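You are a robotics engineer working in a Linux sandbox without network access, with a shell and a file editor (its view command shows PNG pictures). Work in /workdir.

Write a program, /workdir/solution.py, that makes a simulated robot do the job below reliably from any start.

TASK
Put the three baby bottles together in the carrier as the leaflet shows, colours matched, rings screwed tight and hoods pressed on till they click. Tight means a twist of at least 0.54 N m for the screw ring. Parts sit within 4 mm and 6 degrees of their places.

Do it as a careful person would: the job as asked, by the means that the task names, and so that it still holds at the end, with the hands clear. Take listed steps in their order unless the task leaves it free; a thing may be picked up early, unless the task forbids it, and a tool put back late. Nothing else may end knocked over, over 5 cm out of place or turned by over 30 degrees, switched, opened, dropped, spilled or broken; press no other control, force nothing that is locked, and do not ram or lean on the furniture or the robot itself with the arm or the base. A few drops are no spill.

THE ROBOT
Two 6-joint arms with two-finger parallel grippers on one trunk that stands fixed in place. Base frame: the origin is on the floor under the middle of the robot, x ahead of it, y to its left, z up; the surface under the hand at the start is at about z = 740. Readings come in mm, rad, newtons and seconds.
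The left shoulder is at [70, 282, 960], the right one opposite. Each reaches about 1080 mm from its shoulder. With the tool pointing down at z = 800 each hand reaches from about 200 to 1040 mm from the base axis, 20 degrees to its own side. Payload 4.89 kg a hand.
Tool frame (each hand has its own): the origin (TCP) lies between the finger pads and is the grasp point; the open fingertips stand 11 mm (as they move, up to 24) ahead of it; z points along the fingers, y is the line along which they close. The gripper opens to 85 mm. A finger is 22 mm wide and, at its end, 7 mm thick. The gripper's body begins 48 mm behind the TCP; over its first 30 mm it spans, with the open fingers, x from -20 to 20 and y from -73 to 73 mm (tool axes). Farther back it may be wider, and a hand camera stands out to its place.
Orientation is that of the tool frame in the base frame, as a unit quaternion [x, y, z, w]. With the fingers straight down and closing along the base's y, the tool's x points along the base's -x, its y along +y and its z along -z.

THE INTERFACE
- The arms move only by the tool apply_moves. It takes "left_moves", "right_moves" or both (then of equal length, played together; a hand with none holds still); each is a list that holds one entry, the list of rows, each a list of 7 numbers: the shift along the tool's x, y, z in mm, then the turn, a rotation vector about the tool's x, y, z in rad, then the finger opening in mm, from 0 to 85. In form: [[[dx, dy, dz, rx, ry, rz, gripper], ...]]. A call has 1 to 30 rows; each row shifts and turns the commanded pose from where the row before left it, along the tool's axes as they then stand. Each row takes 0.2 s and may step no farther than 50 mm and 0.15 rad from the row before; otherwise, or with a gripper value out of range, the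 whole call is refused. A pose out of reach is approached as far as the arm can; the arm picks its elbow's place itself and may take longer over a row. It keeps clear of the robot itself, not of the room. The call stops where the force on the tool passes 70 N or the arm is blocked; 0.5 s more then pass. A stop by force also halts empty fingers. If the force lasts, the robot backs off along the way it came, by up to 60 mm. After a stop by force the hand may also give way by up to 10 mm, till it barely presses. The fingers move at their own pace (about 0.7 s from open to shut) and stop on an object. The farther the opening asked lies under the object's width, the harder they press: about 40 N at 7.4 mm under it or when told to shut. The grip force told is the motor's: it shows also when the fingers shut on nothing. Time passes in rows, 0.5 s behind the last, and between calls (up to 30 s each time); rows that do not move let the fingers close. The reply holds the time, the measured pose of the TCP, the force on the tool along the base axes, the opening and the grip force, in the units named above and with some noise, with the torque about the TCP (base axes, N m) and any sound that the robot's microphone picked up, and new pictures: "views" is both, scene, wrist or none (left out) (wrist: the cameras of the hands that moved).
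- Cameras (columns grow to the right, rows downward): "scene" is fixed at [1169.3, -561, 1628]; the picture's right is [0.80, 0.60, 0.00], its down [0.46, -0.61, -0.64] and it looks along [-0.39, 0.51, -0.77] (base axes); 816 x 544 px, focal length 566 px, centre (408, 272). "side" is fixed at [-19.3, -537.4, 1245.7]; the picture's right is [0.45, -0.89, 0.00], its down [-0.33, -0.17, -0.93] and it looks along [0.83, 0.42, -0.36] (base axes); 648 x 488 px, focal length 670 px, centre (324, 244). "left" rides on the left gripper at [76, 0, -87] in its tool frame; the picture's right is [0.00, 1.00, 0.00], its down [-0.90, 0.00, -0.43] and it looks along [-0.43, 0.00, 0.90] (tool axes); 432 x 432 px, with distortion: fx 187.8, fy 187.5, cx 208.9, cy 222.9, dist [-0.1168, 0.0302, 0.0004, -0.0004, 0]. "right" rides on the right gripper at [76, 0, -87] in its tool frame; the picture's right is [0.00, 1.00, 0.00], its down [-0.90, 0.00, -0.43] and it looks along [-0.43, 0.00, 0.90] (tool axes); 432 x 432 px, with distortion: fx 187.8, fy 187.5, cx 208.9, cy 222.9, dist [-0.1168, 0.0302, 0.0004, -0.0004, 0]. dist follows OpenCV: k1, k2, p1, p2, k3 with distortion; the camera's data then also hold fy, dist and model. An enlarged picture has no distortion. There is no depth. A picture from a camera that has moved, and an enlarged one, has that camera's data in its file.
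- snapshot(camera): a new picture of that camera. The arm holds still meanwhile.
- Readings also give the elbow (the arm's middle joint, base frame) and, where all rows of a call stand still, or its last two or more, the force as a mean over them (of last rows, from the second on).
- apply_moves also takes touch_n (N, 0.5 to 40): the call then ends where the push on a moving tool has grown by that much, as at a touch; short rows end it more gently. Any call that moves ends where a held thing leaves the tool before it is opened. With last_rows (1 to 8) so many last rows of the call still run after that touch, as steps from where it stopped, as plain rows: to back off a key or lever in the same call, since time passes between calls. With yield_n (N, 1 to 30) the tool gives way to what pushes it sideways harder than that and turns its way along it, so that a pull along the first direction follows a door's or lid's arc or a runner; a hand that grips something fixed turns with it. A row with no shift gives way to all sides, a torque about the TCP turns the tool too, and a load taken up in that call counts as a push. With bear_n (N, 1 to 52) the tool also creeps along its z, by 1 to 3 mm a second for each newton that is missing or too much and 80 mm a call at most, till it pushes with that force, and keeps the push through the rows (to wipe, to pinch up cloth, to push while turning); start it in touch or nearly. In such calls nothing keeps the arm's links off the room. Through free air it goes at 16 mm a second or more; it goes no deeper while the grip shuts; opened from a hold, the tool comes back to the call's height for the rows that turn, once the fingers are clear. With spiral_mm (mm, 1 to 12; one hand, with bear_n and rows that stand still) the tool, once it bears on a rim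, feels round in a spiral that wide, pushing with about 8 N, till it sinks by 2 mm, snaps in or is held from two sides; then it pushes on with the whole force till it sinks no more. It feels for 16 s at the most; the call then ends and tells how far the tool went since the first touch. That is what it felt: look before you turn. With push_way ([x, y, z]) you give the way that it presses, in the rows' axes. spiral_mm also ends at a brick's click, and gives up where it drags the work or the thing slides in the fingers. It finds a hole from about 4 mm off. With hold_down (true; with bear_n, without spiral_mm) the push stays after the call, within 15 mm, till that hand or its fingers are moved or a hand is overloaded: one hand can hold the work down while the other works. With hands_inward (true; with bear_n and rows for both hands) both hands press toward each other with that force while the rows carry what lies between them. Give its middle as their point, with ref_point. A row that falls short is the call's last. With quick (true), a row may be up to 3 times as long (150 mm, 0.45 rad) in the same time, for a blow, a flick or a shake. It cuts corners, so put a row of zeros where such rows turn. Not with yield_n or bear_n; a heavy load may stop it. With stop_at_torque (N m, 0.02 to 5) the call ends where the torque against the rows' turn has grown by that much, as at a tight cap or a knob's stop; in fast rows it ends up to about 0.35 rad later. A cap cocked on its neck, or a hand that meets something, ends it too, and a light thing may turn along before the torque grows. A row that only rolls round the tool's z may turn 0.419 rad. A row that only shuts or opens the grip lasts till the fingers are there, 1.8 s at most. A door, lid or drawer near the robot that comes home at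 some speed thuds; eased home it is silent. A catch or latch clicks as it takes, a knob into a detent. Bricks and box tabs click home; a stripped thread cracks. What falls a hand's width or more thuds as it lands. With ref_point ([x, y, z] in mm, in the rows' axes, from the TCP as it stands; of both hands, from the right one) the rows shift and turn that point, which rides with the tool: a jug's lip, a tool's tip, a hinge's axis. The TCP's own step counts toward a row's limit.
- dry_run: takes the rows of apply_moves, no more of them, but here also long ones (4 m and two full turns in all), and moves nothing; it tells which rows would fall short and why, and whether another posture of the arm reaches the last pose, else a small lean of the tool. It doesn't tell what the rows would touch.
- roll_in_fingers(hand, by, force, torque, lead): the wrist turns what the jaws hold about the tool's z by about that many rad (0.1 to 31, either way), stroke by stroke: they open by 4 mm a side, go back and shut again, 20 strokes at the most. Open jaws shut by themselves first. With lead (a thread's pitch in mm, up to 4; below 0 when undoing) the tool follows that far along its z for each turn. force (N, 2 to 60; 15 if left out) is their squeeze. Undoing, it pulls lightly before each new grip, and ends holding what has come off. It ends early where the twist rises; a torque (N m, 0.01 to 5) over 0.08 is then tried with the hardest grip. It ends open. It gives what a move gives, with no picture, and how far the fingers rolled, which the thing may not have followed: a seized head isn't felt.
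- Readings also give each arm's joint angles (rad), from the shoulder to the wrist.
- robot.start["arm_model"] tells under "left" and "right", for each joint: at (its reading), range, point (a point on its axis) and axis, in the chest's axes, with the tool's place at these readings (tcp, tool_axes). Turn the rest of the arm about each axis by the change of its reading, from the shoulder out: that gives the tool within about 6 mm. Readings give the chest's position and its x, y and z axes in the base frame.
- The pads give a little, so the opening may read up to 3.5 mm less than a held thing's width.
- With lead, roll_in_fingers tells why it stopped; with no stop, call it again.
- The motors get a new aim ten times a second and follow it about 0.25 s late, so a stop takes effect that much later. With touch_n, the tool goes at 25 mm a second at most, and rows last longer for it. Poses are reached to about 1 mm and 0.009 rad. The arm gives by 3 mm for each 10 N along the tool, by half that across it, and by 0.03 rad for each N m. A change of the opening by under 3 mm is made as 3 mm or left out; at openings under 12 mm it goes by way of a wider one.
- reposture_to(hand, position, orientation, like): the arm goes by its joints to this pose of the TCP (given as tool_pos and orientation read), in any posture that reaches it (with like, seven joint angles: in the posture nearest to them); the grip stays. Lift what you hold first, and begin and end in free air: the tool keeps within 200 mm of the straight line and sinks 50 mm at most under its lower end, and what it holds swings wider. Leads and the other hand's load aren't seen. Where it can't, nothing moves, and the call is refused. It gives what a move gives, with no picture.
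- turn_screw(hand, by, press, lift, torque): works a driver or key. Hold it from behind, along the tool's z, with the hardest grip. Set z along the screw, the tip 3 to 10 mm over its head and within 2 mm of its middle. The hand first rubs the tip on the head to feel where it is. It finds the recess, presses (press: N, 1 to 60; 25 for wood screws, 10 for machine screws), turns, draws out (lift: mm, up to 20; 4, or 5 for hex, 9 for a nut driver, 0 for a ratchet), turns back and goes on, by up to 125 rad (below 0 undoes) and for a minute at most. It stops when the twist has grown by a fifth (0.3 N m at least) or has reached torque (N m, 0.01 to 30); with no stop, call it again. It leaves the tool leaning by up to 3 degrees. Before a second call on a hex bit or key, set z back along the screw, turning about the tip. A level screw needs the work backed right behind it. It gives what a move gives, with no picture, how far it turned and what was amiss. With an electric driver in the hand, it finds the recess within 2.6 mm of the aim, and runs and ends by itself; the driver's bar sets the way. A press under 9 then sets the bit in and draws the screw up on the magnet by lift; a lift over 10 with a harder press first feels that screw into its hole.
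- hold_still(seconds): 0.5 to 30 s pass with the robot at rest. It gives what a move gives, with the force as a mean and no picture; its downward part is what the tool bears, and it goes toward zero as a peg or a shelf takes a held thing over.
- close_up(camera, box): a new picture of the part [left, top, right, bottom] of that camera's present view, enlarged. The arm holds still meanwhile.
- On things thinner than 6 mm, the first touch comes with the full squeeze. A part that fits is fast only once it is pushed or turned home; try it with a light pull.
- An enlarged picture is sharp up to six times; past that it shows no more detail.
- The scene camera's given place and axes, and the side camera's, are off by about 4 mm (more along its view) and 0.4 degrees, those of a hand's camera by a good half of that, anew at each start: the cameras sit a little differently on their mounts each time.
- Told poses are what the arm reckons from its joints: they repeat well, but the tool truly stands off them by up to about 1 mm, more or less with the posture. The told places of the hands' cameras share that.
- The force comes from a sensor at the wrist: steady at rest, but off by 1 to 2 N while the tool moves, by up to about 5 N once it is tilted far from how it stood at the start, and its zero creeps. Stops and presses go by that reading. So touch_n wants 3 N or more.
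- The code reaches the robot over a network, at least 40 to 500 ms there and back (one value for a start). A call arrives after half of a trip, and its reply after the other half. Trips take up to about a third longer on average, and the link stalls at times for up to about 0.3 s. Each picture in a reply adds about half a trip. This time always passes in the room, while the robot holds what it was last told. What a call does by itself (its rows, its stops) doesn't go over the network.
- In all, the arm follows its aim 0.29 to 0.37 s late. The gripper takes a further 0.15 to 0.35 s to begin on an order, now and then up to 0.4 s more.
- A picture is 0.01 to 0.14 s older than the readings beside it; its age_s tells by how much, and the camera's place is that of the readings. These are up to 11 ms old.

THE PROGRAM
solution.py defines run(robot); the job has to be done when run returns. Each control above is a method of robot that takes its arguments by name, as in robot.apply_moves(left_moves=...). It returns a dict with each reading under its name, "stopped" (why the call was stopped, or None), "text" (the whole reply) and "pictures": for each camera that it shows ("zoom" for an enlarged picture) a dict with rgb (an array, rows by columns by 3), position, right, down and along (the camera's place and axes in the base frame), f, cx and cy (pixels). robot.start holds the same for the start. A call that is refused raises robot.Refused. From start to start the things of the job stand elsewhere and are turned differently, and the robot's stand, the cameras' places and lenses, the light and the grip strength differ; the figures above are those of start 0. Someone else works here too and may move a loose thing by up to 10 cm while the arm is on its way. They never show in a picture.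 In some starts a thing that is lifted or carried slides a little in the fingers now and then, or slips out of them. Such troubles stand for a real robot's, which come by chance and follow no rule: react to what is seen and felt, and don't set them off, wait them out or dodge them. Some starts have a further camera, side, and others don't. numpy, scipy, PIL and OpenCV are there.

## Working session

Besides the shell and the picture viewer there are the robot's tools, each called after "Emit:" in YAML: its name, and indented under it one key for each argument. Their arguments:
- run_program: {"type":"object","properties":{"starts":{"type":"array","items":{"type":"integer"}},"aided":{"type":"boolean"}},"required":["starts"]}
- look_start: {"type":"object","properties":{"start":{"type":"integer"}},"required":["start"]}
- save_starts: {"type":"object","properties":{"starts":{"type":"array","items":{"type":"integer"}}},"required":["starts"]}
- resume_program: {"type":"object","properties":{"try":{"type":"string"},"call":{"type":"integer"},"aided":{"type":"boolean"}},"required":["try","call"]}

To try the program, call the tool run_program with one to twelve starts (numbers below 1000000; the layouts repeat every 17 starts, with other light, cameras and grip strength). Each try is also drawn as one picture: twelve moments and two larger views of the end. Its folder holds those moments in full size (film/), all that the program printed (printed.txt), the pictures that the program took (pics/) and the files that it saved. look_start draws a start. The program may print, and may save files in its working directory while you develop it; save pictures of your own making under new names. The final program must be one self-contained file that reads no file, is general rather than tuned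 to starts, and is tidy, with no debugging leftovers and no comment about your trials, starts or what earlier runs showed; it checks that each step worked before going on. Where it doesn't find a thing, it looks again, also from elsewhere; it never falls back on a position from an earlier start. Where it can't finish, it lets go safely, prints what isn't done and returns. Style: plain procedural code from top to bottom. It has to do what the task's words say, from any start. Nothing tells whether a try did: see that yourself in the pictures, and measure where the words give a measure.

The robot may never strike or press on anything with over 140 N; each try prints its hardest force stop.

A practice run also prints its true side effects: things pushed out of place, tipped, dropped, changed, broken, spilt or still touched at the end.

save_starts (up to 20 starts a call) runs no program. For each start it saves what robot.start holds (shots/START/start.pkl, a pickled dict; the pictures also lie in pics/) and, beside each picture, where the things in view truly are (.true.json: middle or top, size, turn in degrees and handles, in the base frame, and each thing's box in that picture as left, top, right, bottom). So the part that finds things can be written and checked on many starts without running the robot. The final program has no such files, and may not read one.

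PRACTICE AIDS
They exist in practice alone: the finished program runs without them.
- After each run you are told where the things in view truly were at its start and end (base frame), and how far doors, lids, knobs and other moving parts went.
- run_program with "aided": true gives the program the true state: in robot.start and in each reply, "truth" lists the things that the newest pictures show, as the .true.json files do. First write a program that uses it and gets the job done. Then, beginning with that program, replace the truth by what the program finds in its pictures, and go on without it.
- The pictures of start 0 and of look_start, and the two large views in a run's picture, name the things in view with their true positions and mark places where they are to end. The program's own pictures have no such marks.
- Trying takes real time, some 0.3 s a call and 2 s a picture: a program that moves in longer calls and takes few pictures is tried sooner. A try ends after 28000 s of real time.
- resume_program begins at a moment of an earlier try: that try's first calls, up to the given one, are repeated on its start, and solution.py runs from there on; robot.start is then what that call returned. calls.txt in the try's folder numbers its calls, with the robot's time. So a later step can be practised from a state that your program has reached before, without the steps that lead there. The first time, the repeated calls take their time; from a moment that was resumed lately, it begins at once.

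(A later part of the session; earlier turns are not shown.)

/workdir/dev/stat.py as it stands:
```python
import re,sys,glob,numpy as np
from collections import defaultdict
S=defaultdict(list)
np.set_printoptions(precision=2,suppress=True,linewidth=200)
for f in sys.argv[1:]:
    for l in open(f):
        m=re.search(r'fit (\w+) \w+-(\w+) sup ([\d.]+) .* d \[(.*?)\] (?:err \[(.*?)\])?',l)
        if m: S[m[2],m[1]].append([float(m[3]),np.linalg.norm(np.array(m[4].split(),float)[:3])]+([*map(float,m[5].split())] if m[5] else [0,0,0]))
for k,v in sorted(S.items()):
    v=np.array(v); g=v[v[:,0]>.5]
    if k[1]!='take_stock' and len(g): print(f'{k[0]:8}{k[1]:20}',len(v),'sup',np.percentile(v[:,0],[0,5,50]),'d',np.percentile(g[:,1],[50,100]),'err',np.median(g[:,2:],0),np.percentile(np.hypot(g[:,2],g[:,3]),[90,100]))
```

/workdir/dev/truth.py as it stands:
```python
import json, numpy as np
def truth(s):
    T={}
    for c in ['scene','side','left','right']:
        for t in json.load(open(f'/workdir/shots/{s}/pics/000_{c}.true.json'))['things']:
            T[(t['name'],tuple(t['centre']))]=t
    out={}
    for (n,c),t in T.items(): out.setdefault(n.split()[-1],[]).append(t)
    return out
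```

```bash
cd /workdir; cat src/e_job.py
```

```text
# ---------------------------------------------------------------- taking and setting down

def close_on(hand, thing, grip, heading, tilt, hover=55.0):
    """Come down round a thing, checking its place on the way, and shut the fingers on it."""
    name = f"{thing['colour']} {thing['kind']}"
    position, axes = grip_pose(grip, thing["pose"], heading, tilt)
    state["opening"][hand], planned = grip["open"], thing["pose"].copy()
    move_over(hand, position + UP * hover, axes)
    if not thing["seat"]:
        take_stock(hand)
    pose, support = look_at(hand, thing, thing["pose"])
    if support < 0.55:
        forget(hand, thing)
        raise Trouble(f"the {name} is not where it was")
    thing["pose"] = pose
    position = grip_pose(grip, pose, heading, tilt)[0]
    beside, above = gaps_to_things(hand_points(grip["open"]) @ axes.T + position, thing)
    if np.linalg.norm(pose[:2] - planned[:2]) > 12 or np.maximum(beside, above).min() < 0.5:
        raise Trouble(f"things have moved round the {name}")
    touched = feel_down(hand, position, axes)
    pose, support = look_at(hand, thing, pose, (8, 8, 0, 0, 0, 0) if tilt < 56 else (1, 1, 0, 0, 0, 0))
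    if (touched and tool_pose(hand)[0][2] > position[2] + 2) or support < 0.5 or np.linalg.norm(pose[:2] - thing["pose"][:2]) > 4:
        rise(hand, hover)
        raise Trouble(f"the fingers did not get round the {name}")
    if not grip["width"][0] < set_fingers(hand, grip["shut"]) < grip["width"][1]:
        rise(hand, hover, grip["open"])
        raise Trouble(f"the fingers did not shut on the {name}")


def forget(hand, thing):
    """Make sure that a thing which was not at its place is looked for."""
    if thing["seat"]:
        find_carrier(hand)
    else:
        thing["last_seen"], thing["pose"] = thing["pose"], None


def pick_up(hand, thing, heading, tilt):
    grip = GRIPS[thing["kind"]]
    close_on(hand, thing, grip, heading, tilt)
    pose, support = fit_pose(grip_view(hand, thing, thing["pose"]), thing, thing["pose"], (5, 5, 0, 0, 0, 0))
    if support < 0.45:
        rise(hand, 55, grip["open"])
        raise Trouble(f"the {thing['colour']} {thing['kind']} is not between the fingers")
    thing["tilt"] = tilt
    note_in_hand(hand, thing, pose)


def ways_to_slide(hand, pose):
    """The changes of its pose that a part between the pads is likely to suffer."""
    position, axes = tool_pose(hand)
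    across, lever = axes[:, 1], pose[:3] - position - 10 * axes[:, 2]
    along = np.cross(across, UP)
    shifts = [np.append(shift, np.zeros(3)) for shift in (6 * UP, 3 * along, 0.7 * across)]
    return shifts + [np.append(np.cross(turn, lever), turn * [1, 1, 0]) for turn in (0.12 * across, 0.015 * along)]


def check_load(hand):
    """See that the hand still holds its part, and how, for it may have slid or slipped out."""
    thing, expected = state["held"][hand], held_pose(hand)
    if reading(hand, "finger_gap") > GRIPS[thing["kind"]]["width"][0] - 2:
        view = grip_view(hand, thing, expected)
        still = fit_pose(view, thing, expected, (0.3, 0.3, 0, 0, 0, 0), (3, 1.5))
        slid = fit_pose(view, thing, expected, ways_to_slide(hand, expected))
        pose, support = slid if slid[1] > still[1] + 0.08 else still
        if support > 0.45:
            note_in_hand(hand, thing, pose)
            return
    state["held"][hand], thing["last_seen"] = None, expected
    set_fingers(hand, GRIPS[thing["kind"]]["open"])
    raise Trouble(f"the {thing['colour']} {thing['kind']} slipped out of the fingers")


def setting_pose(hand, foot, heading):
    """The tool's pose at which the part in the hand stands upright with its foot at this place."""
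    thing = state["held"][hand]
    axes = orientation(heading, thing["tilt"])
    axes = turn_matrix(turn_onto(axes @ thing["in_hand"][1], UP)) @ axes
    return foot[:3] - axes @ thing["in_hand"][0], axes


def let_go(hand, clear):
    """Open the fingers and draw the hand up.  Returns the part and the pose at which it was left."""
    thing, pose = state["held"][hand], held_pose(hand)
    state["held"][hand] = None
    rise(hand, clear, GRIPS[thing["kind"]]["open"])
    return thing, upright(*pose[:3])


def free_spot(hand, near, keep_clear=()):
    """The nearest bare place on the table with room all round, away from the carrier and its front."""
    room = cv2.distanceTransform(state["bare"].astype(np.uint8), cv2.DIST_L2, 5) * CELL
    points = np.dstack([GRID, np.full(room.shape, TABLE_Z)])
    room = np.minimum(room, gaps_to_things(points)[0].min(axis=0) - 15)
    for pose in (things("carrier")[0]["pose"], *keep_clear):
        if pose is not None:
            for forward in (0, 80, 150):
                front = np.append(placed(np.array([0.0, -forward, 0.0]), pose), pose[3:])
                room = np.minimum(room, side_distance(points, "carrier", front) - 10)
    reach = np.linalg.norm(GRID - arm_base(hand)[:2], axis=-1)
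    cost = np.linalg.norm(GRID - near[:2], axis=-1) + 20 * np.maximum(0, 48 - room)
    cost += 20 * np.maximum(0, reach - 840) + 20 * np.maximum(0, GRID[..., 1] - 350)
    return upright(*GRID.reshape(-1, 2)[cost.argmin()], TABLE_Z)


def put_down(hand, spot):
    """Stand the part in the hand on the table."""
    thing = state["held"][hand]
    heading = best_heading(hand, GRIPS[thing["kind"]], spot, thing["tilt"], thing)[1]
    move_over(hand, *setting_pose(hand, spot[:3] + UP * 25, heading))
    check_load(hand)
    feel_down(hand, *setting_pose(hand, spot[:3] - UP * 2, heading), step=2.5)
    thing["pose"] = upright(*let_go(hand, 55)[1][:2], TABLE_Z)


def bring_into_hand(hand, thing, goal):
    """Find a loose thing and pick it up with a grip that also fits at the goal."""
    if state["held"][hand] is thing:
        check_load(hand)
        return
    if not look_around(hand, lambda: thing["pose"] is not None, thing.get("last_seen")):
        raise Trouble(f"the {thing['colour']} {thing['kind']} cannot be found")
    cost, heading, tilt = plan_grip(hand, thing, goal)
    if cost >= 1000:
        raise Trouble(f"there is no room to take the {thing['colour']} {thing['kind']}")
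    pick_up(hand, thing, heading, tilt)


def persist(step, *arguments, attempts=6):
    """Do a step, trying again as long as it runs into trouble and attempts are left."""
    for left in reversed(range(attempts)):
        try:
            return step(*arguments)
        except Trouble as trouble:
            if not left:
                raise
            print(f"Trying again: {trouble}.")


def set_aside(thing, keep_clear=()):
    hand = "right" if thing["kind"] in ("ring", "hood") else "left"
    near = next(p for p in (thing["pose"], thing.get("last_seen"), tool_pose(hand)[0]) if p is not None)
    spot = free_spot(hand, near, keep_clear)
    bring_into_hand(hand, thing, spot)
    put_down(hand, spot)
    park(hand)


# ---------------------------------------------------------------- the carrier

def well_place(pose, along):
    return placed(np.array([along, 0.0, SEATED["bottle"]]), pose)


def out_of_reach(pose):
    """By how much the farthest well lies beyond where both hands can work at it."""
    return max(np.linalg.norm((well_place(pose, along) - arm_base(hand))[:2]) - limit
               for hand, limit in WELL_REACH.items() for along in (-WELL_PITCH, WELL_PITCH))


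def plan_carrier():
    """The best pose within reach to slide the carrier to, and the loose parts that are in its way."""
    start = things("carrier")[0]["pose"]
    parts = [thing for thing in state["things"] if is_loose(thing) and thing["pose"] is not None and thing["kind"] != "vent"]
    spots = np.array([thing["pose"][:3] for thing in parts])
    radii = np.array([BULK[thing["kind"]][0][0] for thing in parts])
    floor = state["bare"] | (side_distance(GRID, "carrier", start) < 25)
    for spot in spots:
        floor |= side_distance(GRID, "part", spot) < 50
    room = cv2.distanceTransform(floor.astype(np.uint8), cv2.DIST_L2, 5) * CELL
    options = []
    for dx in range(-180, 41, 10):
        for dy in range(-100, 101, 10):
            for turn in range(-24, 25, 4):
                goal = start + upright(dx, dy, 0, turn)
                if out_of_reach(goal) > 0 or abs(np.degrees(goal[5]) + 90) > 22:
                    continue
                way = np.linspace(start, goal, 6)[1:]
                rim = np.array([placed(MESHES["carrier"][1], pose)[:, :2] for pose in way])
                if sample(room, ((rim - GRID[0, 0]) / CELL)[..., ::-1]).min() < 10:
                    continue
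                gaps = np.array([side_distance(spots, "carrier", pose) - radii for pose in way])
                blocking = (gaps.min(axis=0) < 7) | (gaps[-1] < 18)
                cost = 0.3 * np.hypot(dx, dy) + 0.4 * abs(turn) + 0.3 * abs(np.degrees(goal[5]) + 90)
                cost += np.sum(np.where(blocking, 60, np.maximum(0, 40 - gaps[-1])))
                options.append((cost, goal, [thing for thing, hit in zip(parts, blocking) if hit]))
    if not options:
        raise Trouble("there is no room for the carrier within reach")
    return min(options, key=lambda option: option[0])[1:]


def wall_grip(pose, height):
    """The tool's pose across the front wall of the carrier's middle well."""
    return placed(np.array([0.0, -34.5, height]), pose), orientation(np.degrees(pose[5]) + 180)


def draw_carrier_near():
    """Slide the empty carrier to where both hands reach all of its wells."""
    carrier = things("carrier")[0]
    find_carrier("right")
    if out_of_reach(carrier["pose"]) < 6:
        return
    goal, in_the_way = plan_carrier()
    for thing in in_the_way:
        if thing["kind"] in ("bottle", "teat"):
            park("right")
        persist(set_aside, thing, np.linspace(carrier["pose"], goal, 3))
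    state["opening"]["right"] = 32
    move_over("right", *wall_grip(carrier["pose"], 110))
    take_stock("right")
    refit_carrier("right")
    goal, in_the_way = plan_carrier()
    if in_the_way:
        raise Trouble("something is in the carrier's way")
    touched = feel_down("right", *wall_grip(carrier["pose"], 38))
    support = fit_pose(wide_view("right"), carrier, carrier["pose"], (3, 3, 0, 0, 0, 0.02), (6, 3, 2))[1]
    if not touched and support > 0.45 and 11 < set_fingers("right", 3) < 20:
        travel("right", wall_grip(carrier["pose"], 41), wall_grip(goal, 41), pace=0.35)
        feel_down("right", *wall_grip(goal, 37.5), step=1.5)
        note_carrier(goal)
    rise("right", 70, 32)
    find_carrier("right")
    if out_of_reach(carrier["pose"]) > 8:
        raise Trouble("the carrier is not yet within reach")


# ---------------------------------------------------------------- the bottles

def seat_of(kind, colour):
    """Where the foot of this part of the bottle belongs."""
    if kind == "bottle":
        return upright(*well_place(things("carrier")[0]["pose"], state["wells"][colour]))
    return upright(*things("bottle", colour)[0]["pose"][:2], TABLE_Z + SEATED[kind])


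def part_for(hand, kind, colour):
    """The part for this bottle: the one of its colour, or else the handiest of three like ones."""
    if (kind, colour) not in state["chosen"]:
        group = things(kind, colour) or [t for t in things(kind) if is_loose(t)]
        look_around(hand, lambda: any(t["pose"] is not None for t in group))
        state["chosen"][kind, colour] = min(
            group, key=lambda t: np.inf if t["pose"] is None else plan_grip(hand, t, seat_of(kind, colour))[0])
    return state["chosen"][kind, colour]


def fit_part(hand, kind, colour):
    """Bring a part to its seat on the bottle of this colour, push it home and check that it sits there."""
    thing = part_for(hand, kind, colour)
    bring_into_hand(hand, thing, seat_of(kind, colour))
    seat = seat_of(kind, colour)[:3]
    heading = best_heading(hand, GRIPS[kind], seat, thing["tilt"], thing)[1]
    beside, above = gaps_to_things(seat)
    hover = 12 - above[beside < 1].min()
    move_over(hand, *setting_pose(hand, seat + UP * hover, heading))
    check_load(hand)
    if kind == "bottle":
        refit_carrier(hand)
    else:
        refit_bottle(hand, colour)
    seat = seat_of(kind, colour)[:3]
    if not feel_down(hand, *setting_pose(hand, seat + UP * (SLACK[kind] + 3), heading)):
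        feel_down(hand, *setting_pose(hand, seat - UP * 1.5, heading), step=1.5)
    if held_pose(hand)[2] > seat[2] + SLACK[kind]:
        rise(hand, seat[2] + hover - held_pose(hand)[2])
        raise Trouble(f"the {kind} did not go down onto its seat")
    state["heard"] = ""
    if kind == "ring":
        play(hand, twisted(tool_pose(hand), seat, np.radians(70), 0.12), **bear_down(hand, 8))
    if kind == "hood":
        play(hand, [tool_pose(hand)] * 9, **bear_down(hand, 30))
    thing["clicked"] = "snap" in state["heard"]
    left_at = let_go(hand, max(hover, 55))[1]
    expected = upright(*seat[:2], max(left_at[2], seat[2]) if kind == "ring" else seat[2])
    pose, support = look_at(hand, thing, expected, (5, 5, 0, 0, 0, 0))
    thing["pose"] = pose
    if support < 0.5 or np.linalg.norm(pose[:2] - seat[:2]) > 4:
        thing["pose"] = left_at
        raise Trouble(f"the {kind} of the {colour} bottle does not sit in its place")
    thing["seat"] = colour


def press_hood(colour):
    """Press a hood that has not clicked yet from above, with the shut fingers."""
    hood = things("hood", colour)[0]
    if hood["clicked"]:
        return
    top = hood["pose"][:3] + UP * (BULK["hood"][0][1] + 24)
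    axes = orientation(best_heading("right", GRIPS["hood"], hood["pose"], 0, hood)[1])
    move_over("right", top + UP * 40, axes)
    refit_bottle("right", colour)
    set_fingers("right", 0)
    state["heard"] = ""
    if feel_down("right", np.append(hood["pose"][:2], top[2] - 4), axes, step=3):
        play("right", [tool_pose("right")] * 11, **bear_down("right", 50))
    rise("right", 50)
    hood["clicked"] = "snap" in state["heard"]
    if not hood["clicked"]:
        raise Trouble(f"the {colour} hood does not click")


def screw_tight(ring, heading):
    """Turn the ring stroke by stroke about a heading of the right hand.  Returns the twist that it bore."""
    grip, stroke = GRIPS["ring"], np.radians(90)
    zero, snug, torque = reading("right", "ft_torque")[2], False, 0.0
    close_on("right", ring, grip, heading + 48, 0)
    for _ in range(9):
        centre, first, turned = ring["pose"][:3], tool_pose("right")[1], 0.0
        while turned < stroke - 0.05 and torque < TIGHT:
            if snug:
                poses = twisted(tool_pose("right"), centre, min(0.07, (TIGHT + 0.15 - torque) / 4), 0.04)
                stopped = play("right", poses + poses[-1:] * 2)
                torque = reading("right", "ft_torque")[2] - zero
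            else:
                snug = stopped = play("right", twisted(tool_pose("right"), centre, stroke, 0.1), stop_at_torque=0.25)
            now = np.linalg.norm(Rotation.from_matrix(first.T @ tool_pose("right")[1]).as_rotvec())
            turned = max(now, turned + 0.02) if snug else stroke
        ring["pose"][2] = max(centre[2] - THREAD_PITCH * turned / (2 * np.pi), TABLE_Z + SEATED["ring"])
        if torque >= TIGHT:
            break
        state["opening"]["right"] = 58
        start = tool_pose("right")
        play("right", [start] * 2 + leg(start, grip_pose(grip, ring["pose"], heading + 48, 0), pace=1.0))
        set_fingers("right", grip["shut"] - 3)
    rise("right", 70, grip["open"])
    return torque


def tighten(colour):
    """Hold the bottle with the left hand and screw its ring tight with the right one."""
    bottle, ring = things("bottle", colour)[0], things("ring", colour)[0]
    across = np.degrees(things("carrier")[0]["pose"][5]) + 90
    cost, heading = best_heading("left", GRIPS["body"], bottle["pose"], 58, bottle, across, 18)
    if cost >= 1000:
        raise Trouble(f"there is no room to hold the {colour} bottle")
    close_on("left", bottle, GRIPS["body"], heading, 58, hover=115.0)
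    try:
        ring["pose"][:2] = bottle["pose"][:2]
        above = grip_pose(GRIPS["ring"], ring["pose"], heading + 48, 0)
        move_over("right", above[0] + UP * 100 + unit(heading - 90) * 100, above[1])
        torque = screw_tight(ring, heading)
    finally:
        park("right")
        rise("left", 115, GRIPS["body"]["open"])
    if torque < TIGHT:
        raise Trouble(f"the {colour} ring does not come tight")


def run(robot):
    parts = [(kind, colour) for kind in ("bottle", "ring", "hood") for colour in COLOURS]
    parts += [("teat", "latex"), ("vent", "green")] * 3 + [("carrier", "white")]
    state.update(robot=robot, reply=dict(robot.start), heard="", gains={}, wide={}, wells={}, chosen={},
                 mount={hand: np.zeros(6) for hand in PARKED}, opening=dict.fromkeys(PARKED, 85.0),
                 held=dict.fromkeys(PARKED), bare=np.zeros(GRID.shape[:2], bool),
                 things=[dict(kind=kind, colour=colour, pose=None, seat=None) for kind, colour in parts])
    for hand, kinds in (("left", ("bottle", "teat", "vent")), ("right", ("ring", "hood"))):
        persist(calibrate, hand, attempts=2)
        look_around(hand, lambda: all(t["pose"] is not None for kind in kinds for t in things(kind)))
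        park(hand)
    state["things"] += [dict(vent, kind="rack") for vent in things("vent")]
    persist(draw_carrier_near, attempts=4)
    park("right")
    order = sorted(COLOURS, key=lambda colour: state["wells"][colour])
    undone = {}
    for hand, kind in (("left", "bottle"), ("left", "vent"), ("left", "teat"), ("right", "ring"), ("left", "tight"),
                       ("right", "hood")):
        for colour in order[::-1] if hand == "left" else order:
            if colour not in undone:
                try:
                    persist(tighten, colour, attempts=3) if kind == "tight" else persist(fit_part, hand, kind, colour, attempts=5)
                    if kind == "hood":
                        persist(press_hood, colour, attempts=2)
                except Trouble as trouble:
                    undone[colour] = kind
                    print("GAVE UP", kind, colour, trouble)
                    if state["held"][hand]:
                        put_down(hand, free_spot(hand, tool_pose(hand)[0]))
        park(hand)
```

```bash
cd /workdir; cat dev/hooks.py; cat dev/build.sh; cat dev/ed.py
```

```text
# ======== development hooks
import pickle as _pk, sys as _sys, time as _time, traceback as _tb
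_log=open('log.txt','w'); _meta=[]; _G=globals(); _run=run; _truth={}
np.set_printoptions(precision=1,suppress=True,linewidth=220)
def _n(): return getattr(state['robot'],'_n',0)
def _say(*a): print(f"[{_n()} {state['reply']['clock']:.0f}]",*a,file=_log,flush=True)
def _nm(a): return f"{a['colour']}-{a['kind']}" if isinstance(a,dict) and 'kind' in a else ('' if isinstance(a,(dict,tuple,list)) or callable(a) else str(np.round(a,1) if isinstance(a,(float,np.ndarray)) else a))
def _trace(name):
    f=_G[name]
    def g(*a,**k):
        _say('>',name,*map(_nm,a))
        try: return f(*a,**k)
        except Trouble as e:
            if not hasattr(e,'said'): _say('!!! TROUBLE',e); e.said=1
            raise
    _G[name]=g
for _x in 'calibrate find_carrier draw_carrier_near set_aside fit_part tighten close_on put_down press_hood stand_up finish_check'.split():
    if _x in _G: _trace(_x)
_call=call
def call(name,**a):
    r=_call(name,**a)
    if name=='apply_moves':
        h='left' if 'left_moves' in a else 'right'; o={k:v for k,v in a.items() if 'moves' not in k and k!='push_way'}
        ex=[l for l in r['text'].split('\n') if l and not l.startswith(('left_','right_','clock','chest','left joints','right joints'))]
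        _say('  ',h[0],len(a[h+'_moves'][0]),o or '',np.array(r[h+'_tool_pos']),'F',np.array(r[h+'_force']),'Tz',r[h+'_ft_torque'][2],'gap',r[h+'_finger_gap'],r[h+'_grasp_force'],' | '.join(ex).split('; the commanded')[0].replace('the force on the tool changed by as much as was asked','touch')[:200])
        if r['stopped'] and 'left the tool' in r['stopped']:
            t=state['held'][h]; _say('!!! SLIP',t and _nm(t),t and held_pose(h)); robot=state['robot']
            if hasattr(robot,'hold_still') and 'truth' in r:
                T=robot.snapshot(camera='scene')['truth']; state['wide'].get(h)
                _say('!!! NOW',[(x['name'],x['centre'],x['tilt']) for x in T if t and t['kind'] in x['name']])
    elif 'truth' in r: _truth['now']=r['truth']
    return r
_mv=make_view
def make_view(hand,picture,tool,gap):
    v=_mv(hand,picture,tool,gap); v['n']=_n()
    _meta.append(dict(n=_n(),hand=hand,tool=tool,gap=gap,mount=state['mount'][hand],gains=state['gains'][hand],cam={k:x for k,x in picture.items() if k!='rgb'},fits=[],truth=_truth.get('now')))
    return v
_fp=fit_pose
def fit_pose(view,thing,guess,doubt,*a):
    p,s=_fp(view,thing,guess,doubt,*a); who=_sys._getframe(1).f_code.co_name
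    if who not in('detect','<lambda>','<listcomp>','<genexpr>'):
        if who=='look_at': who=_sys._getframe(2).f_code.co_name
        T=[t for t in _truth.get('now') or [] if thing['kind'] in t['name'].replace('vented','').replace('bottle ','')]
        err=''
        if T:
            mid=placed(UP*BULK[thing['kind']][-1][1]/2,p); t=min(T,key=lambda t:np.linalg.norm(t['centre']-mid)); err=f"err {mid-t['centre']} tilt {t['tilt']}"
        _say('    fit',who,_nm(thing),f'sup {s:.2f}',p[:3],'d',(p-guess)*[1,1,1,57,57,57],err)
        [m for m in _meta if m['n']==view['n']][-1]['fits'].append((thing['kind'],thing['colour'],guess,doubt,p,s))
    return p,s
def run(robot):
    t=_time.process_time()
    try: _run(robot)
    except BaseException as e:
        _say('CRASH',_tb.format_exc()); print('CRASH',repr(e)[:200])
    _say('END cpu',_time.process_time()-t,{h:m*[1,1,1,57,57,57] for h,m in state['mount'].items()}); _pk.dump(_meta,open('meta.pkl','wb'))
cd /workdir; cat src/[a-z]_*.py > dev/clean.py; cat dev/clean.py dev/hooks.py > dev/hooked.py
import re
def sub(f,a,b,n=1):
    f='/workdir/'+f; s=open(f).read(); assert a in s,(f,a); open(f,'w').write(s.replace(a,b) if n==0 else s.replace(a,b,n))
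def func(f,name,new):
    f='/workdir/'+f; s=open(f).read(); i=s.index('def '+name+'('); m=re.search(r'\n\n\n(?=\S)',s[i:]); j=i+m.start() if m else len(s.rstrip('\n'))
    new=new.strip('\n'); open(f,'w').write(s[:i]+new+s[j:] if new else s[:i]+s[j+3:])
A,B,C,D,E='src/a_head.py','src/b_see.py','src/c_move.py','src/d_plan.py','src/e_job.py'
```

```bash
cd /workdir; cat dev/mock.py; cat dev/ov.py; ls runs shots | head -80
```

```text
"""Kinematic stand-in for the simulator: flat pictures, no physics."""
import sys,os,pickle,numpy as np,cv2,time
sys.path.insert(0,'/workdir/dev')
from truth import truth
from scipy.spatial.transform import Rotation as Rot
M={}; exec(open('/workdir/dev/clean.py').read(),M)
RGB=dict(pink=(200,90,130),yellow=(210,170,30),blue=(50,100,190),latex=(200,150,85),green=(90,170,85),white=(190,190,190))
WID=dict(bottle=35.4,vent=34.5,teat=23,ring=48.8,hood=43)
class Refused(Exception): pass
class Robot:
    Refused=Refused
    def __init__(s,n,hook=None):
        st=pickle.load(open(f'/workdir/shots/{n}/start.pkl','rb')); s.start=st; s._n=0; s.t=0; s.hook=hook; s.rng=np.random.default_rng(n)
        s.P={h:(np.array(st[h+'_tool_pos'],float),Rot.from_quat(st[h+'_orientation']).as_matrix()) for h in('left','right')}
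        s.gap=dict(left=85,right=85); s.ask=dict(s.gap); s.hold=dict(left=None,right=None); s.T=[]; s.tq=0; s.bumps=set()
        for k,L in truth(n).items():
            k=k.replace('tube','vent')
            for i,t in enumerate(L):
                col={'vent':'green','teat':'latex','carrier':'white'}.get(k) or M['COLOURS'][i]
                s.T.append(dict(kind=k,colour=col,p=np.array([*t['centre'][:2],t['foot_top_z'][0]],float),R=Rot.from_euler('z',t['yaw'] if k=='carrier' else 0,degrees=True).as_matrix(),turn=0))
        s.rack=[t['p'].copy() for t in s.T if t['kind']=='vent']; s.car=[t for t in s.T if t['kind']=='carrier'][0]
        s.mount={h:s.rng.normal(size=6)*np.repeat([2,.003],3) for h in s.P}
    def pose(s,t): return np.append(t['p'],Rot.from_matrix(t['R']).as_rotvec() if t['kind']=='carrier' else M['turn_onto'](M['UP'],t['R'][:,2]) if t['R'][2,2]>-.999 else [np.pi,0,0])
    def floor(s,t):
        near=lambda k,d:[o for o in s.T if o['kind']==k and o is not t and np.linalg.norm(o['p'][:2]-t['p'][:2])<d]
        if t['kind']=='carrier': return 740
        if t['R'][2,2]<.9:
            return 740+(M['BULK'][t['kind']][-1][1] if t['R'][2,2]<-.9 else M['BULK'][t['kind']][0][0])
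        if t['kind']!='bottle' and near('bottle',3): return {'ring':841-min(6.5,t['turn']*4/6.28),'hood':847.5+(t['turn']==0)}.get(t['kind'],740+M['SEATED'][t['kind']])
        if t['kind']=='vent' and any(np.linalg.norm(r[:2]-t['p'][:2])<2 for r in s.rack): return 751
        q=s.car['R'].T@(t['p']-s.car['p'])
        if abs(q[0])<135 and abs(q[1])<42: return 746 if t['kind']=='bottle' and min(np.hypot(q[0]-a,q[1]) for a in(-90,0,90))<2.5 else 774
        return 740
    def reply(s,stopped=None,text=''):
        r=dict(stopped=stopped,text=text,clock=s.t,pictures={})
        for h,(p,R) in s.P.items():
            r.update({h+'_tool_pos':p.round(1).tolist(),h+'_orientation':Rot.from_matrix(R).as_quat().round(3).tolist(),h+'_force':[0,0,0],h+'_ft_torque':[0,0,round(s.tq,2)*(h=='right')],h+'_finger_gap':s.gap[h],h+'_grasp_force':0})
        return r
    def fingers(s,h,g):
        p,R=s.P[h]; s.ask[h]=g; t=s.hold[h]
        if t and g>s.gap[h]+.5:
            if not t.get('body'):
                t=t['t']; z=t['R'][:,2]
                if z[2]>.9: t['R']=M['turn_matrix'](M['turn_onto'](z,M['UP']))@t['R']
                t['p'][2]=s.floor(t)
            s.hold[h]=None; s.tq=0
        elif t: return
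        elif g<s.gap[h]:
            tip=p+R[:,2]*17; c=[]
            for t in s.T:
                q=t['R'].T@(tip-t['p'])
                if t['kind']=='carrier':
                    if np.hypot(q[0],q[1]+34.5)<6 and q[2]<34: c.append((0,t,14.8))
                elif np.hypot(*q[:2])<14 and {'vent':60}.get(t['kind'],0)<q[2]<M['BULK'][t['kind']][-1][1]+1:
                    c.append(({'ring':49,'hood':50}.get(t['kind'],30)*-1,t,51.2 if t['kind']=='bottle' and q[2]<75 else WID[t['kind']]))
            if c:
                _,t,w=min(c,key=lambda a:a[0])
                if w>=g:
                    if t['kind']!='carrier': t['p']=t['p']-R[:,1]*((t['p']+t['R'][:,2]*(t['R'][:,2]@(tip-t['p']))-p)@R[:,1])
                    s.hold[h]=dict(t=t,p=R.T@(t['p']-p),R=R.T@t['R'],body=w==51.2 and t['R'][2,2]>.9); s.gap[h]=w; return
        s.gap[h]=g
    def apply_moves(s,left_moves=None,right_moves=None,**o):
        s._n+=1; s.t+=.7; h='left' if left_moves else 'right'; rows=np.array((left_moves or right_moves)[0]); text=''
        assert 1<=len(rows)<=30 and np.isfinite(rows).all()
        assert np.linalg.norm(rows[:,:3],axis=1).max()<=50 and np.linalg.norm(rows[:,3:6],axis=1).max()<=.15,rows
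        for r in rows:
            s.t+=.2; s.fingers(h,r[6]); p,R=s.P[h]; p1,R1=p+R@r[:3],R@Rot.from_rotvec(r[3:6]).as_matrix(); k=s.hold[h]; stop=None
            if M['reach_to_spare'](h,p1,R1)<0: s.bumps.add(('reach',h,s._n))
            if k and not k['body']:
                t=k['t']; t['p'],t['R']=p1+R1@k['p'],R1@k['R']
                if t['kind']=='ring' and 828<t['p'][2]<843:
                    t['turn']+=max(0,r[5]); s.tq=max(0,min((t['turn']-9.1)*1.6,s.tq+r[5]*20))
                    if s.tq>o.get('stop_at_torque',9): stop='torque'
                if t['kind']=='hood' and o.get('bear_n',0)>25: text='heard: snap'; t['turn']=1
                d=s.floor(t)-t['p'][2]
                if (d>0 and abs(t['R'][2,2])>.95) or 'bear_n' in o:
                    if d>8 and 'touch_n' not in o: s.bumps.add(('ram',h,s._n))
                    p1=p1+[0,0,d]; t['p'][2]+=d
                    if 'touch_n' in o: stop='touch'
            s.P[h]=p1,R1
            pts=M['hand_points'](s.gap[h])@R1.T+p1
            for t in s.T:
                if t['R'][2,2]>.9 and all(not k or k['t'] is not t for k in s.hold.values()) and not(t['kind'] in('carrier','vent') or t['kind']=='teat' and s.gap[h]<30):
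                    d=M['side_distance'](pts,t['kind'],t['p'])
                    if any(((d<a-2.5)&(pts[:,2]<t['p'][2]+b-2)).any() for a,b in M['BULK'][t['kind']]): s.bumps.add((t['kind'],h,s._n))
            if s.hook: stop=s.hook(s,h) or stop
            if stop: return s.reply(stop,text)
        return s.reply(None,text)
    def picture(s,h,box=None):
        s._n+=1; s.t+=.4; p,R=s.P[h]; A=R@np.array([[0,1,0],[-.902,0,-.431],[-.431,0,.902]]).T; A/=np.linalg.norm(A,axis=0)
        c=dict(position=p+R@[76,0,-87],right=A[:,0],down=A[:,1],along=A[:,2],f=187.8,cx=208.9,cy=222.9,dist=[-.1168,.0302,0,0,0])
        if box:
            assert box[2]>box[0] and box[3]>box[1],box
            u=cv2.undistortPoints(((np.reshape(box,(2,1,2))-[208.9,222.9])/187.8),np.eye(3),np.array(c.pop('dist')))[:,0]
            c['f']=432/np.ptp(u,axis=0).max(); c['cx'],c['cy']=216-c['f']*u.mean(0)
        v=M['remounted'](dict(told=(c['position'],A),tool=(p,R),focal=np.array([c['f']]*2),centre=np.array([c['cx'],c['cy']]),dist=np.array(c.get('dist',np.zeros(5))),hidden=np.zeros((432,432),np.uint8)),s.mount[h])
        im=np.zeros((432,432,3),np.uint8); im[:]=(88,120,101)
        def hull(P,col):
            if ((P-v['position'])@v['axes'][:,2]).min()<10: return
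            m=np.zeros((432,432),np.uint8); M['fill_hull'](m,M['project'](v,P)); im[m>0]=col
        disc=lambda r,z:np.array([r*M['unit'](a)+[0,0,z] for a in range(0,360,15)])
        for r in s.rack: hull(np.vstack([disc(33,-11),disc(33,66)])+r,RGB['white'])
        for t in sorted(s.T,key=lambda t:(t['kind']!='carrier',t['p'][2]+M['PROFILES'][t['kind']][0][0]>800 and t['p'][2]+M['PROFILES'][t['kind']][0][0],-np.linalg.norm(t['p']-v['position']))):
            q=s.pose(t)
            if (t['p']-v['position'])@v['axes'][:,2]<20: continue
            w=v
            if s.hold[h] and s.hold[h]['t'] is t and t['kind'] in M['SOFT_WIDTH']: w=dict(v,axes=(np.eye(3)-(1-s.gap[h]/M['SOFT_WIDTH'][t['kind']])*np.outer(R[:,1],R[:,1]))@v['axes'])
            m=M['outline'](w,t['kind'],q)[2]; im[cv2.erode(m,np.ones((2,2),np.uint8))>0 if 0 else m>0]=RGB[t['colour']]
            if t['kind']=='ring' and t['R'][2,2]>.9 and t['p'][2]<800: hull(M['placed'](disc(14,20),q),(20,20,20))
            if t['kind']=='carrier' and (t['R'].T@(v['position']-t['p']))[1]<-42:
                for a,col in zip((-90,0,90),M['COLOURS']): hull(M['placed'](np.array([(a+i,-42,j) for i in(-20,20) for j in(8,26)]),q),RGB[col])
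        for b in M['hand_boxes'](s.gap[h])[[0,1,2,4,5,6]]: hull(b@R.T+p,(30,30,30))
        c['rgb']=cv2.GaussianBlur(im,(0,0),.7); return c
    def snapshot(s,camera): return dict(pictures={camera:s.picture(camera)},text='',stopped=None,clock=s.t)
    def close_up(s,camera,box): return dict(pictures={'zoom':s.picture(camera,box)},text='',stopped=None,clock=s.t)
def trial(n,hook=None,tag=''):
    os.makedirs(f'/tmp/mock{n}{tag}',exist_ok=True); os.chdir(f'/tmp/mock{n}{tag}')
    r=Robot(n,hook); M['state'].update(robot=r,reply=r.start); c0=s0=r.car['p'].copy(); G={}; exec(compile(open('/workdir/dev/hooked.py').read(),'/workdir/dev/hooked.py','exec'),G); t=time.time(); G['run'](r)
    ok=sum(t['kind']!='carrier' and abs(t['p'][2]-740-M['SEATED'][t['kind']])<.6 for t in r.T)
    print(n,tag,'seated',ok,'t',round(r.t),'calls',r._n,'real',round(time.time()-t),'carrier',(r.car['p']-c0).round()[:2],'bumps',sorted(r.bumps,key=lambda b:b[2])[:5],flush=True)
if __name__=='__main__':
    for n in sys.argv[1:]: trial(int(n))
"""Overlay logged fits on a run's pictures: ov.py RUN n n ..."""
import sys,pickle,glob,cv2,numpy as np
M={}; exec(open('/workdir/dev/clean.py').read(),M)
def load(run,n,meta=None):
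    meta=meta or pickle.load(open(f'/workdir/runs/{run}/meta.pkl','rb')); k=[i for i,x in enumerate(meta) if x['n']==n][-1]; m=meta[k]
    F=sorted(glob.glob(f'/workdir/runs/{run}/pics/*.png'),key=lambda p:int(p.split('/')[-1].split('_')[0])); f=F[len(F)-len(meta)+k]
    rgb=cv2.imread(f)[...,::-1].copy()
    M['state'].update(gains={m['hand']:m['gains']},mount={m['hand']:m['mount']})
    return m,rgb,M['make_view'](m['hand'],dict(m['cam'],rgb=rgb),m['tool'],m['gap'])
def sheet(ims,H=330,cols=4):
    ims=[cv2.resize(i,(H,H),interpolation=cv2.INTER_AREA) for i in ims]; cols=min(cols,len(ims))
    while len(ims)%cols: ims.append(ims[0]*0)
    cv2.imwrite('/workdir/dev/a.png',np.vstack([np.hstack(ims[i:i+cols]) for i in range(0,len(ims),cols)])[...,::-1])
def draw(im,v,kind,p,c=(255,255,255)):
    pts=M['outline'](v,kind,p)[0]
    for q in M['project'](v,M['placed'](pts,p)): cv2.circle(im,tuple(np.round(np.clip(q,-999,999)).astype(int).tolist()),1,c,-1)
if __name__=='__main__':
    ims=[]
    for a in sys.argv[1:]:
        if not a.isdigit(): run=a; meta=pickle.load(open(f'/workdir/runs/{run}/meta.pkl','rb')); continue
        m,im,v=load(run,int(a),meta)
        for c in cv2.findContours(v['hidden'],cv2.RETR_LIST,cv2.CHAIN_APPROX_NONE)[0]: cv2.drawContours(im,[c],-1,(255,0,0),1)
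        for i,(k,col,g,d,p,s) in enumerate(m['fits']): draw(im,v,k,p,[(255,255,255),(0,255,255),(255,0,255)][i%3])
        cv2.putText(im,a+' '+' '.join(f'{f[0][:2]}{f[5]:.2f}' for f in m['fits']),(4,18),0,.6,(255,255,0),2); ims.append(im)
    sheet(ims,H=420 if len(ims)<4 else 330)
runs:
002_start2
003_start0
004_start0
005_start0
006_start0
007_start0
008_start8
009_start8
010_start0
011_start0
012_start0
012_start10
012_start12
012_start2
012_start4
012_start7
013_start1
013_start14
013_start5
013_start8
014_start1
014_start14
015_start0
016_start1
016_start2
016_start3
016_start5
017_start1
018_start0
018_start6

shots:
0
1
10
11
12
13
14
15
16
2
3
4
5
6
7
8
9
```

```bash
cd /workdir; ls runs/018_start6 runs/018_start6/film; grep -n "!!!" runs/018_start6/log.txt | head; python3 dev/stat.py runs/018_start0/log.txt | head -60
```

```text
runs/018_start6:
calls.txt
film
film.png
log.txt
meta.pkl
pics
printed.txt
solution.py

runs/018_start6/film:
00_0s.png
01_27s.png
02_55s.png
03_81s.png
04_106s.png
05_136s.png
06_179s.png
07_232s.png
08_290s.png
09_361s.png
10_447s.png
11_524s.png
131:[128 136] !!! SLIP pink-bottle [825.8 127.8 789.8   0.    0.   -0. ]
132:[129 136] !!! NOW [('bottle carrier', [819.0, -116.0, 757.0], 0), ('vented bottle', [756.0, 150.0, 766.0], 90), ('vented bottle', [819.0, -116.0, 796.0], 0), ('vented bottle', [802.0, -205.0, 796.0], 0), ('bottle hood', [789.0, -317.0, 763.0], 0), ('bottle hood', [811.0, -416.0, 763.0], 0), ('bottle hood', [897.0, -270.0, 763.0], 0)]
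133:[129 136] !!! TROUBLE the left hand was stopped on its way: stopped in row 10 (left hand): the held thing left the tool; the commanded pose is now the measured one
136:[130 138] !!! TROUBLE the pink bottle slipped out of the fingers
148:[148 168] !!! TROUBLE the pink bottle cannot be found
159:[165 200] !!! TROUBLE the pink bottle cannot be found
170:[182 232] !!! TROUBLE the pink bottle cannot be found
212:[218 302] !!! TROUBLE the fingers did not get round the latex teat
220:[224 309] !!! TROUBLE the fingers did not get round the latex teat
228:[230 315] !!! TROUBLE the fingers did not get round the latex teat
bottle  check_load           6 sup [0.96 0.96 1.  ] d [0.74 1.23] err [-0.1  -0.25 -0.2 ] [0.84 0.86]
bottle  close_on             12 sup [0.88 0.89 1.  ] d [0.66 2.51] err [ 0.   -0.75  0.  ] [1.77 2.08]
bottle  fit_part             3 sup [0.96 0.96 0.98] d [0.51 0.9 ] err [ 0.1 -0.9  0. ] [1.17 1.24]
bottle  pick_up              3 sup [1. 1. 1.] d [0.51 0.67] err [-0.2 -0.3  0. ] [0.76 0.85]
bottle  refit_bottle         12 sup [0.85 0.89 1.  ] d [1.1 2.5] err [ 0.25 -0.5   0.  ] [1.35 1.63]
carrier detect_carrier       2 sup [0.95 0.95 0.95] d [4.33 4.68] err [ 1.45 -0.65  0.  ] [1.72 1.75]
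carrier draw_carrier_near    1 sup [0.91 0.91 0.91] d [0.1 0.1] err [ 1.3 -0.2  0. ] [1.32 1.32]
carrier refit_carrier        4 sup [0.63 0.64 0.7 ] d [0.96 2.4 ] err [-0.2 -0.6  0. ] [1.38 1.41]
hood    check_load           6 sup [0.81 0.81 0.97] d [0.6 1.7] err [ 0.65  0.55 -0.3 ] [1.76 1.97]
hood    close_on             6 sup [0.76 0.79 0.96] d [0.34 0.58] err [ 0.3  -0.15  0.  ] [0.7  0.82]
hood    fit_part             3 sup [0.78 0.8  1.  ] d [2.6  3.23] err [ 1.9  0.1 -1.5] [2.36 2.47]
hood    pick_up              3 sup [0.63 0.66 0.96] d [0.22 0.54] err [0.4 0.  0. ] [0.66 0.72]
ring    check_load           6 sup [0.83 0.85 0.96] d [0.32 0.83] err [ 1.1 -0.1  0.1] [1.27 1.32]
ring    close_on             12 sup [0.9  0.9  0.98] d [0.31 3.05] err [1.4 0.  0.1] [1.59 1.71]
ring    fit_part             3 sup [0.85 0.85 0.89] d [1.02 1.3 ] err [ 0.7  0.3 -0.4] [0.99 1.04]
ring    pick_up              3 sup [0.98 0.98 1.  ] d [0.28 0.73] err [ 1.5 -0.4 -0.5] [1.63 1.65]
teat    check_load           6 sup [0.84 0.84 0.9 ] d [0.75 1.39] err [-0.7 -0.1 -0.5] [1.22 1.33]
teat    close_on             6 sup [0.91 0.92 0.97] d [0.46 0.92] err [ 0.1 -0.7  0.5] [1.06 1.12]
teat    fit_part             3 sup [1. 1. 1.] d [0.67 0.82] err [-0.3 -0.7  0.5] [0.9  0.95]
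teat    pick_up              3 sup [0.9 0.9 0.9] d [0.9  1.12] err [-0.2 -0.6 -0.5] [0.84 0.89]
vent    check_load           6 sup [0.8  0.81 0.89] d [1.76 4.89] err [-0.35 -0.7   0.15] [1.86 1.97]
vent    close_on             6 sup [0.77 0.8  0.98] d [1.51 2.52] err [-0.6  -0.35  0.  ] [0.92 0.95]
vent    fit_part             3 sup [0.91 0.92 1.  ] d [1.   1.66] err [-0.2 -0.9  0. ] [1.07 1.08]
vent    pick_up              3 sup [0.8  0.81 0.9 ] d [0.95 1.12] err [0.1 0.  0. ] [0.39 0.41]
```

View /workdir/start0/pics/000_scene.png

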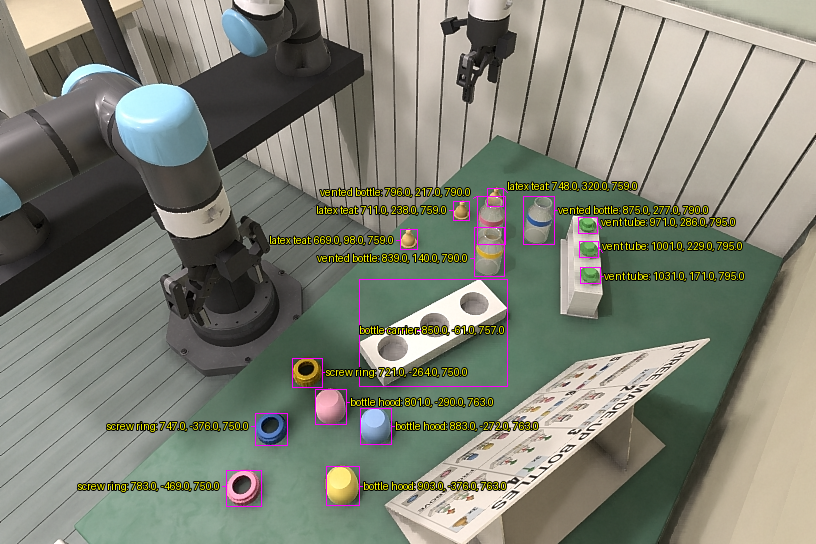

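```bash
cd /workdir; awk '/> fit_part/{k=$6} / gap /{for(i=1;i<=NF;i++) if($i=="gap"){g=$(i+1);f=$(i+2)}; if(k!="" && f>1.0) print k,g,f}' runs/018_start0/log.txt | awk '{n[$1]++; if(!($1 in a)||$2<a[$1])a[$1]=$2; if($2>b[$1])b[$1]=$2; if(!($1 in c)||$3<c[$1])c[$1]=$3; if($3>d[$1])d[$1]=$3} END{for(k in n) print k,n[k],a[k],b[k],c[k],d[k]}'; grep -n -A14 "fit_part left teat" runs/018_start0/log.txt | sed -n 1,18p | cut -c1-190; sed -n 128,137p runs/018_start6/log.txt | cut -c1-220
```

```text
ring 67 47.2 51.6 34.6 40.0
teat 12 23.1 26.8 3.0 17.6
hood 15 42.4 48.0 26.1 40.1
vent 12 34.5 34.8 30.7 31.7
bottle 13 34.8 35.6 36.4 38.6
189:[183 345] > fit_part left teat blue
190-[183 345] > close_on left latex-teat  -15.7 20
191-[184 350]    l 9  [706.  238.7 825. ] F [0.9 0.4 0.2] Tz 0.01 gap 43.2 0.1 
192-[186 350]     fit close_on latex-teat sup 1.00 [711. 237. 740.] d [-0.9 -0.2  0.   0.   0.   0. ] err [-0.  -1.   0.5] tilt 0
193-[187 355]    l 13 {'touch_n': 5.0} [705.8 238.4 770.4] F [1.  0.6 0.6] Tz -0.01 gap 43.2 0.0 
194-[188 355]     fit close_on latex-teat sup 0.94 [710.9 237.3 740. ] d [-0.1  0.2  0.   0.   0.   0. ] err [-0.1 -0.7  0.5] tilt 0
195-[189 358]    l 2  [705.8 238.4 770.6] F [1.2 0.4 0.8] Tz 0.0 gap 23.7 3.3 
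196-[190 358]     fit pick_up latex-teat sup 0.96 [710.8 237.4 740. ] d [-0.2  0.4  0.   0.   0.   0. ] err [-0.2 -0.6 -0.5] tilt 0
197-[191 365]    l 27  [ 804.4 -158.8  901.4] F [ 0.4 -0.6 -0.3] Tz 0.03 gap 23.7 3.9 
198-[192 365]     fit check_load latex-teat sup 0.84 [ 809.  -161.1  870.8] d [0.2 0.6 0.  0.  0.  0. ] err [-1.1 -0.1 -0.7] tilt 0
199-[192 365]     fit check_load latex-teat sup 0.86 [ 808.5 -160.6  871.1] d [-0.3  1.2  0.2  0.7  0.9  0. ] err [-1.3  0.3 -0.5] tilt 0
200-[193 365]     fit refit_bottle blue-bottle sup 0.92 [ 810.  -160.9  746. ] d [-0.  0.  0.  0.  0.  0.] err [ 0.  -0.9  0. ] tilt 0
201-[194 369]    l 4 {'touch_n': 5.0} [ 805.7 -157.9  894.5] F [ 0.6 -0.2 -0.7] Tz 0.02 gap 23.7 3.5 
202-[195 373]    l 13 {'touch_n': 5.0} [ 805.2 -159.4  878.2] F [ 0.5 -0.4  2.2] Tz 0.04 gap 26.8 14.9 
203-[196 375]    l 5  [ 805.6 -159.6  932.6] F [ 0.8 -0.5  0.2] Tz 0.01 gap 44.5 0.0 
--
205:[197 375] > fit_part left teat yellow
206-[197 375] > close_on left latex-teat  -8.3 10
[126 133]    l 2  [817.3 233.6 848.2] F [-0.1  0.7  1.2] Tz 0.01 gap 35.6 30.3 
[127 133]     fit pick_up pink-bottle sup 0.96 [819.7 233.5 740. ] d [0.4 0.2 0.  0.  0.  0. ] err [0.7 0.5 0. ] tilt 0
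[128 136]    l 19  [823.8 127.5 898. ] F [0.  1.1 0. ] Tz -0.03 gap 25.1 0.1 stopped in row 10 (left hand): the held thing left the tool
[128 136] !!! SLIP pink-bottle [825.8 127.8 789.8   0.    0.   -0. ]
[129 136] !!! NOW [('bottle carrier', [819.0, -116.0, 757.0], 0), ('vented bottle', [756.0, 150.0, 766.0], 90), ('vented bottle', [819.0, -116.0, 796.0], 0), ('vented bottle', [802.0, -205.0, 796.0], 0), ('bottle hood', 
[129 136] !!! TROUBLE the left hand was stopped on its way: stopped in row 10 (left hand): the held thing left the tool; the commanded pose is now the measured one
[129 136] > fit_part left bottle pink
[130 138]    l 2  [823.7 127.7 897.7] F [-0.3  1.2  0.1] Tz -0.02 gap 58.1 0.0 
[130 138] !!! TROUBLE the pink bottle slipped out of the fingers
[130 138] > fit_part left bottle pink
```

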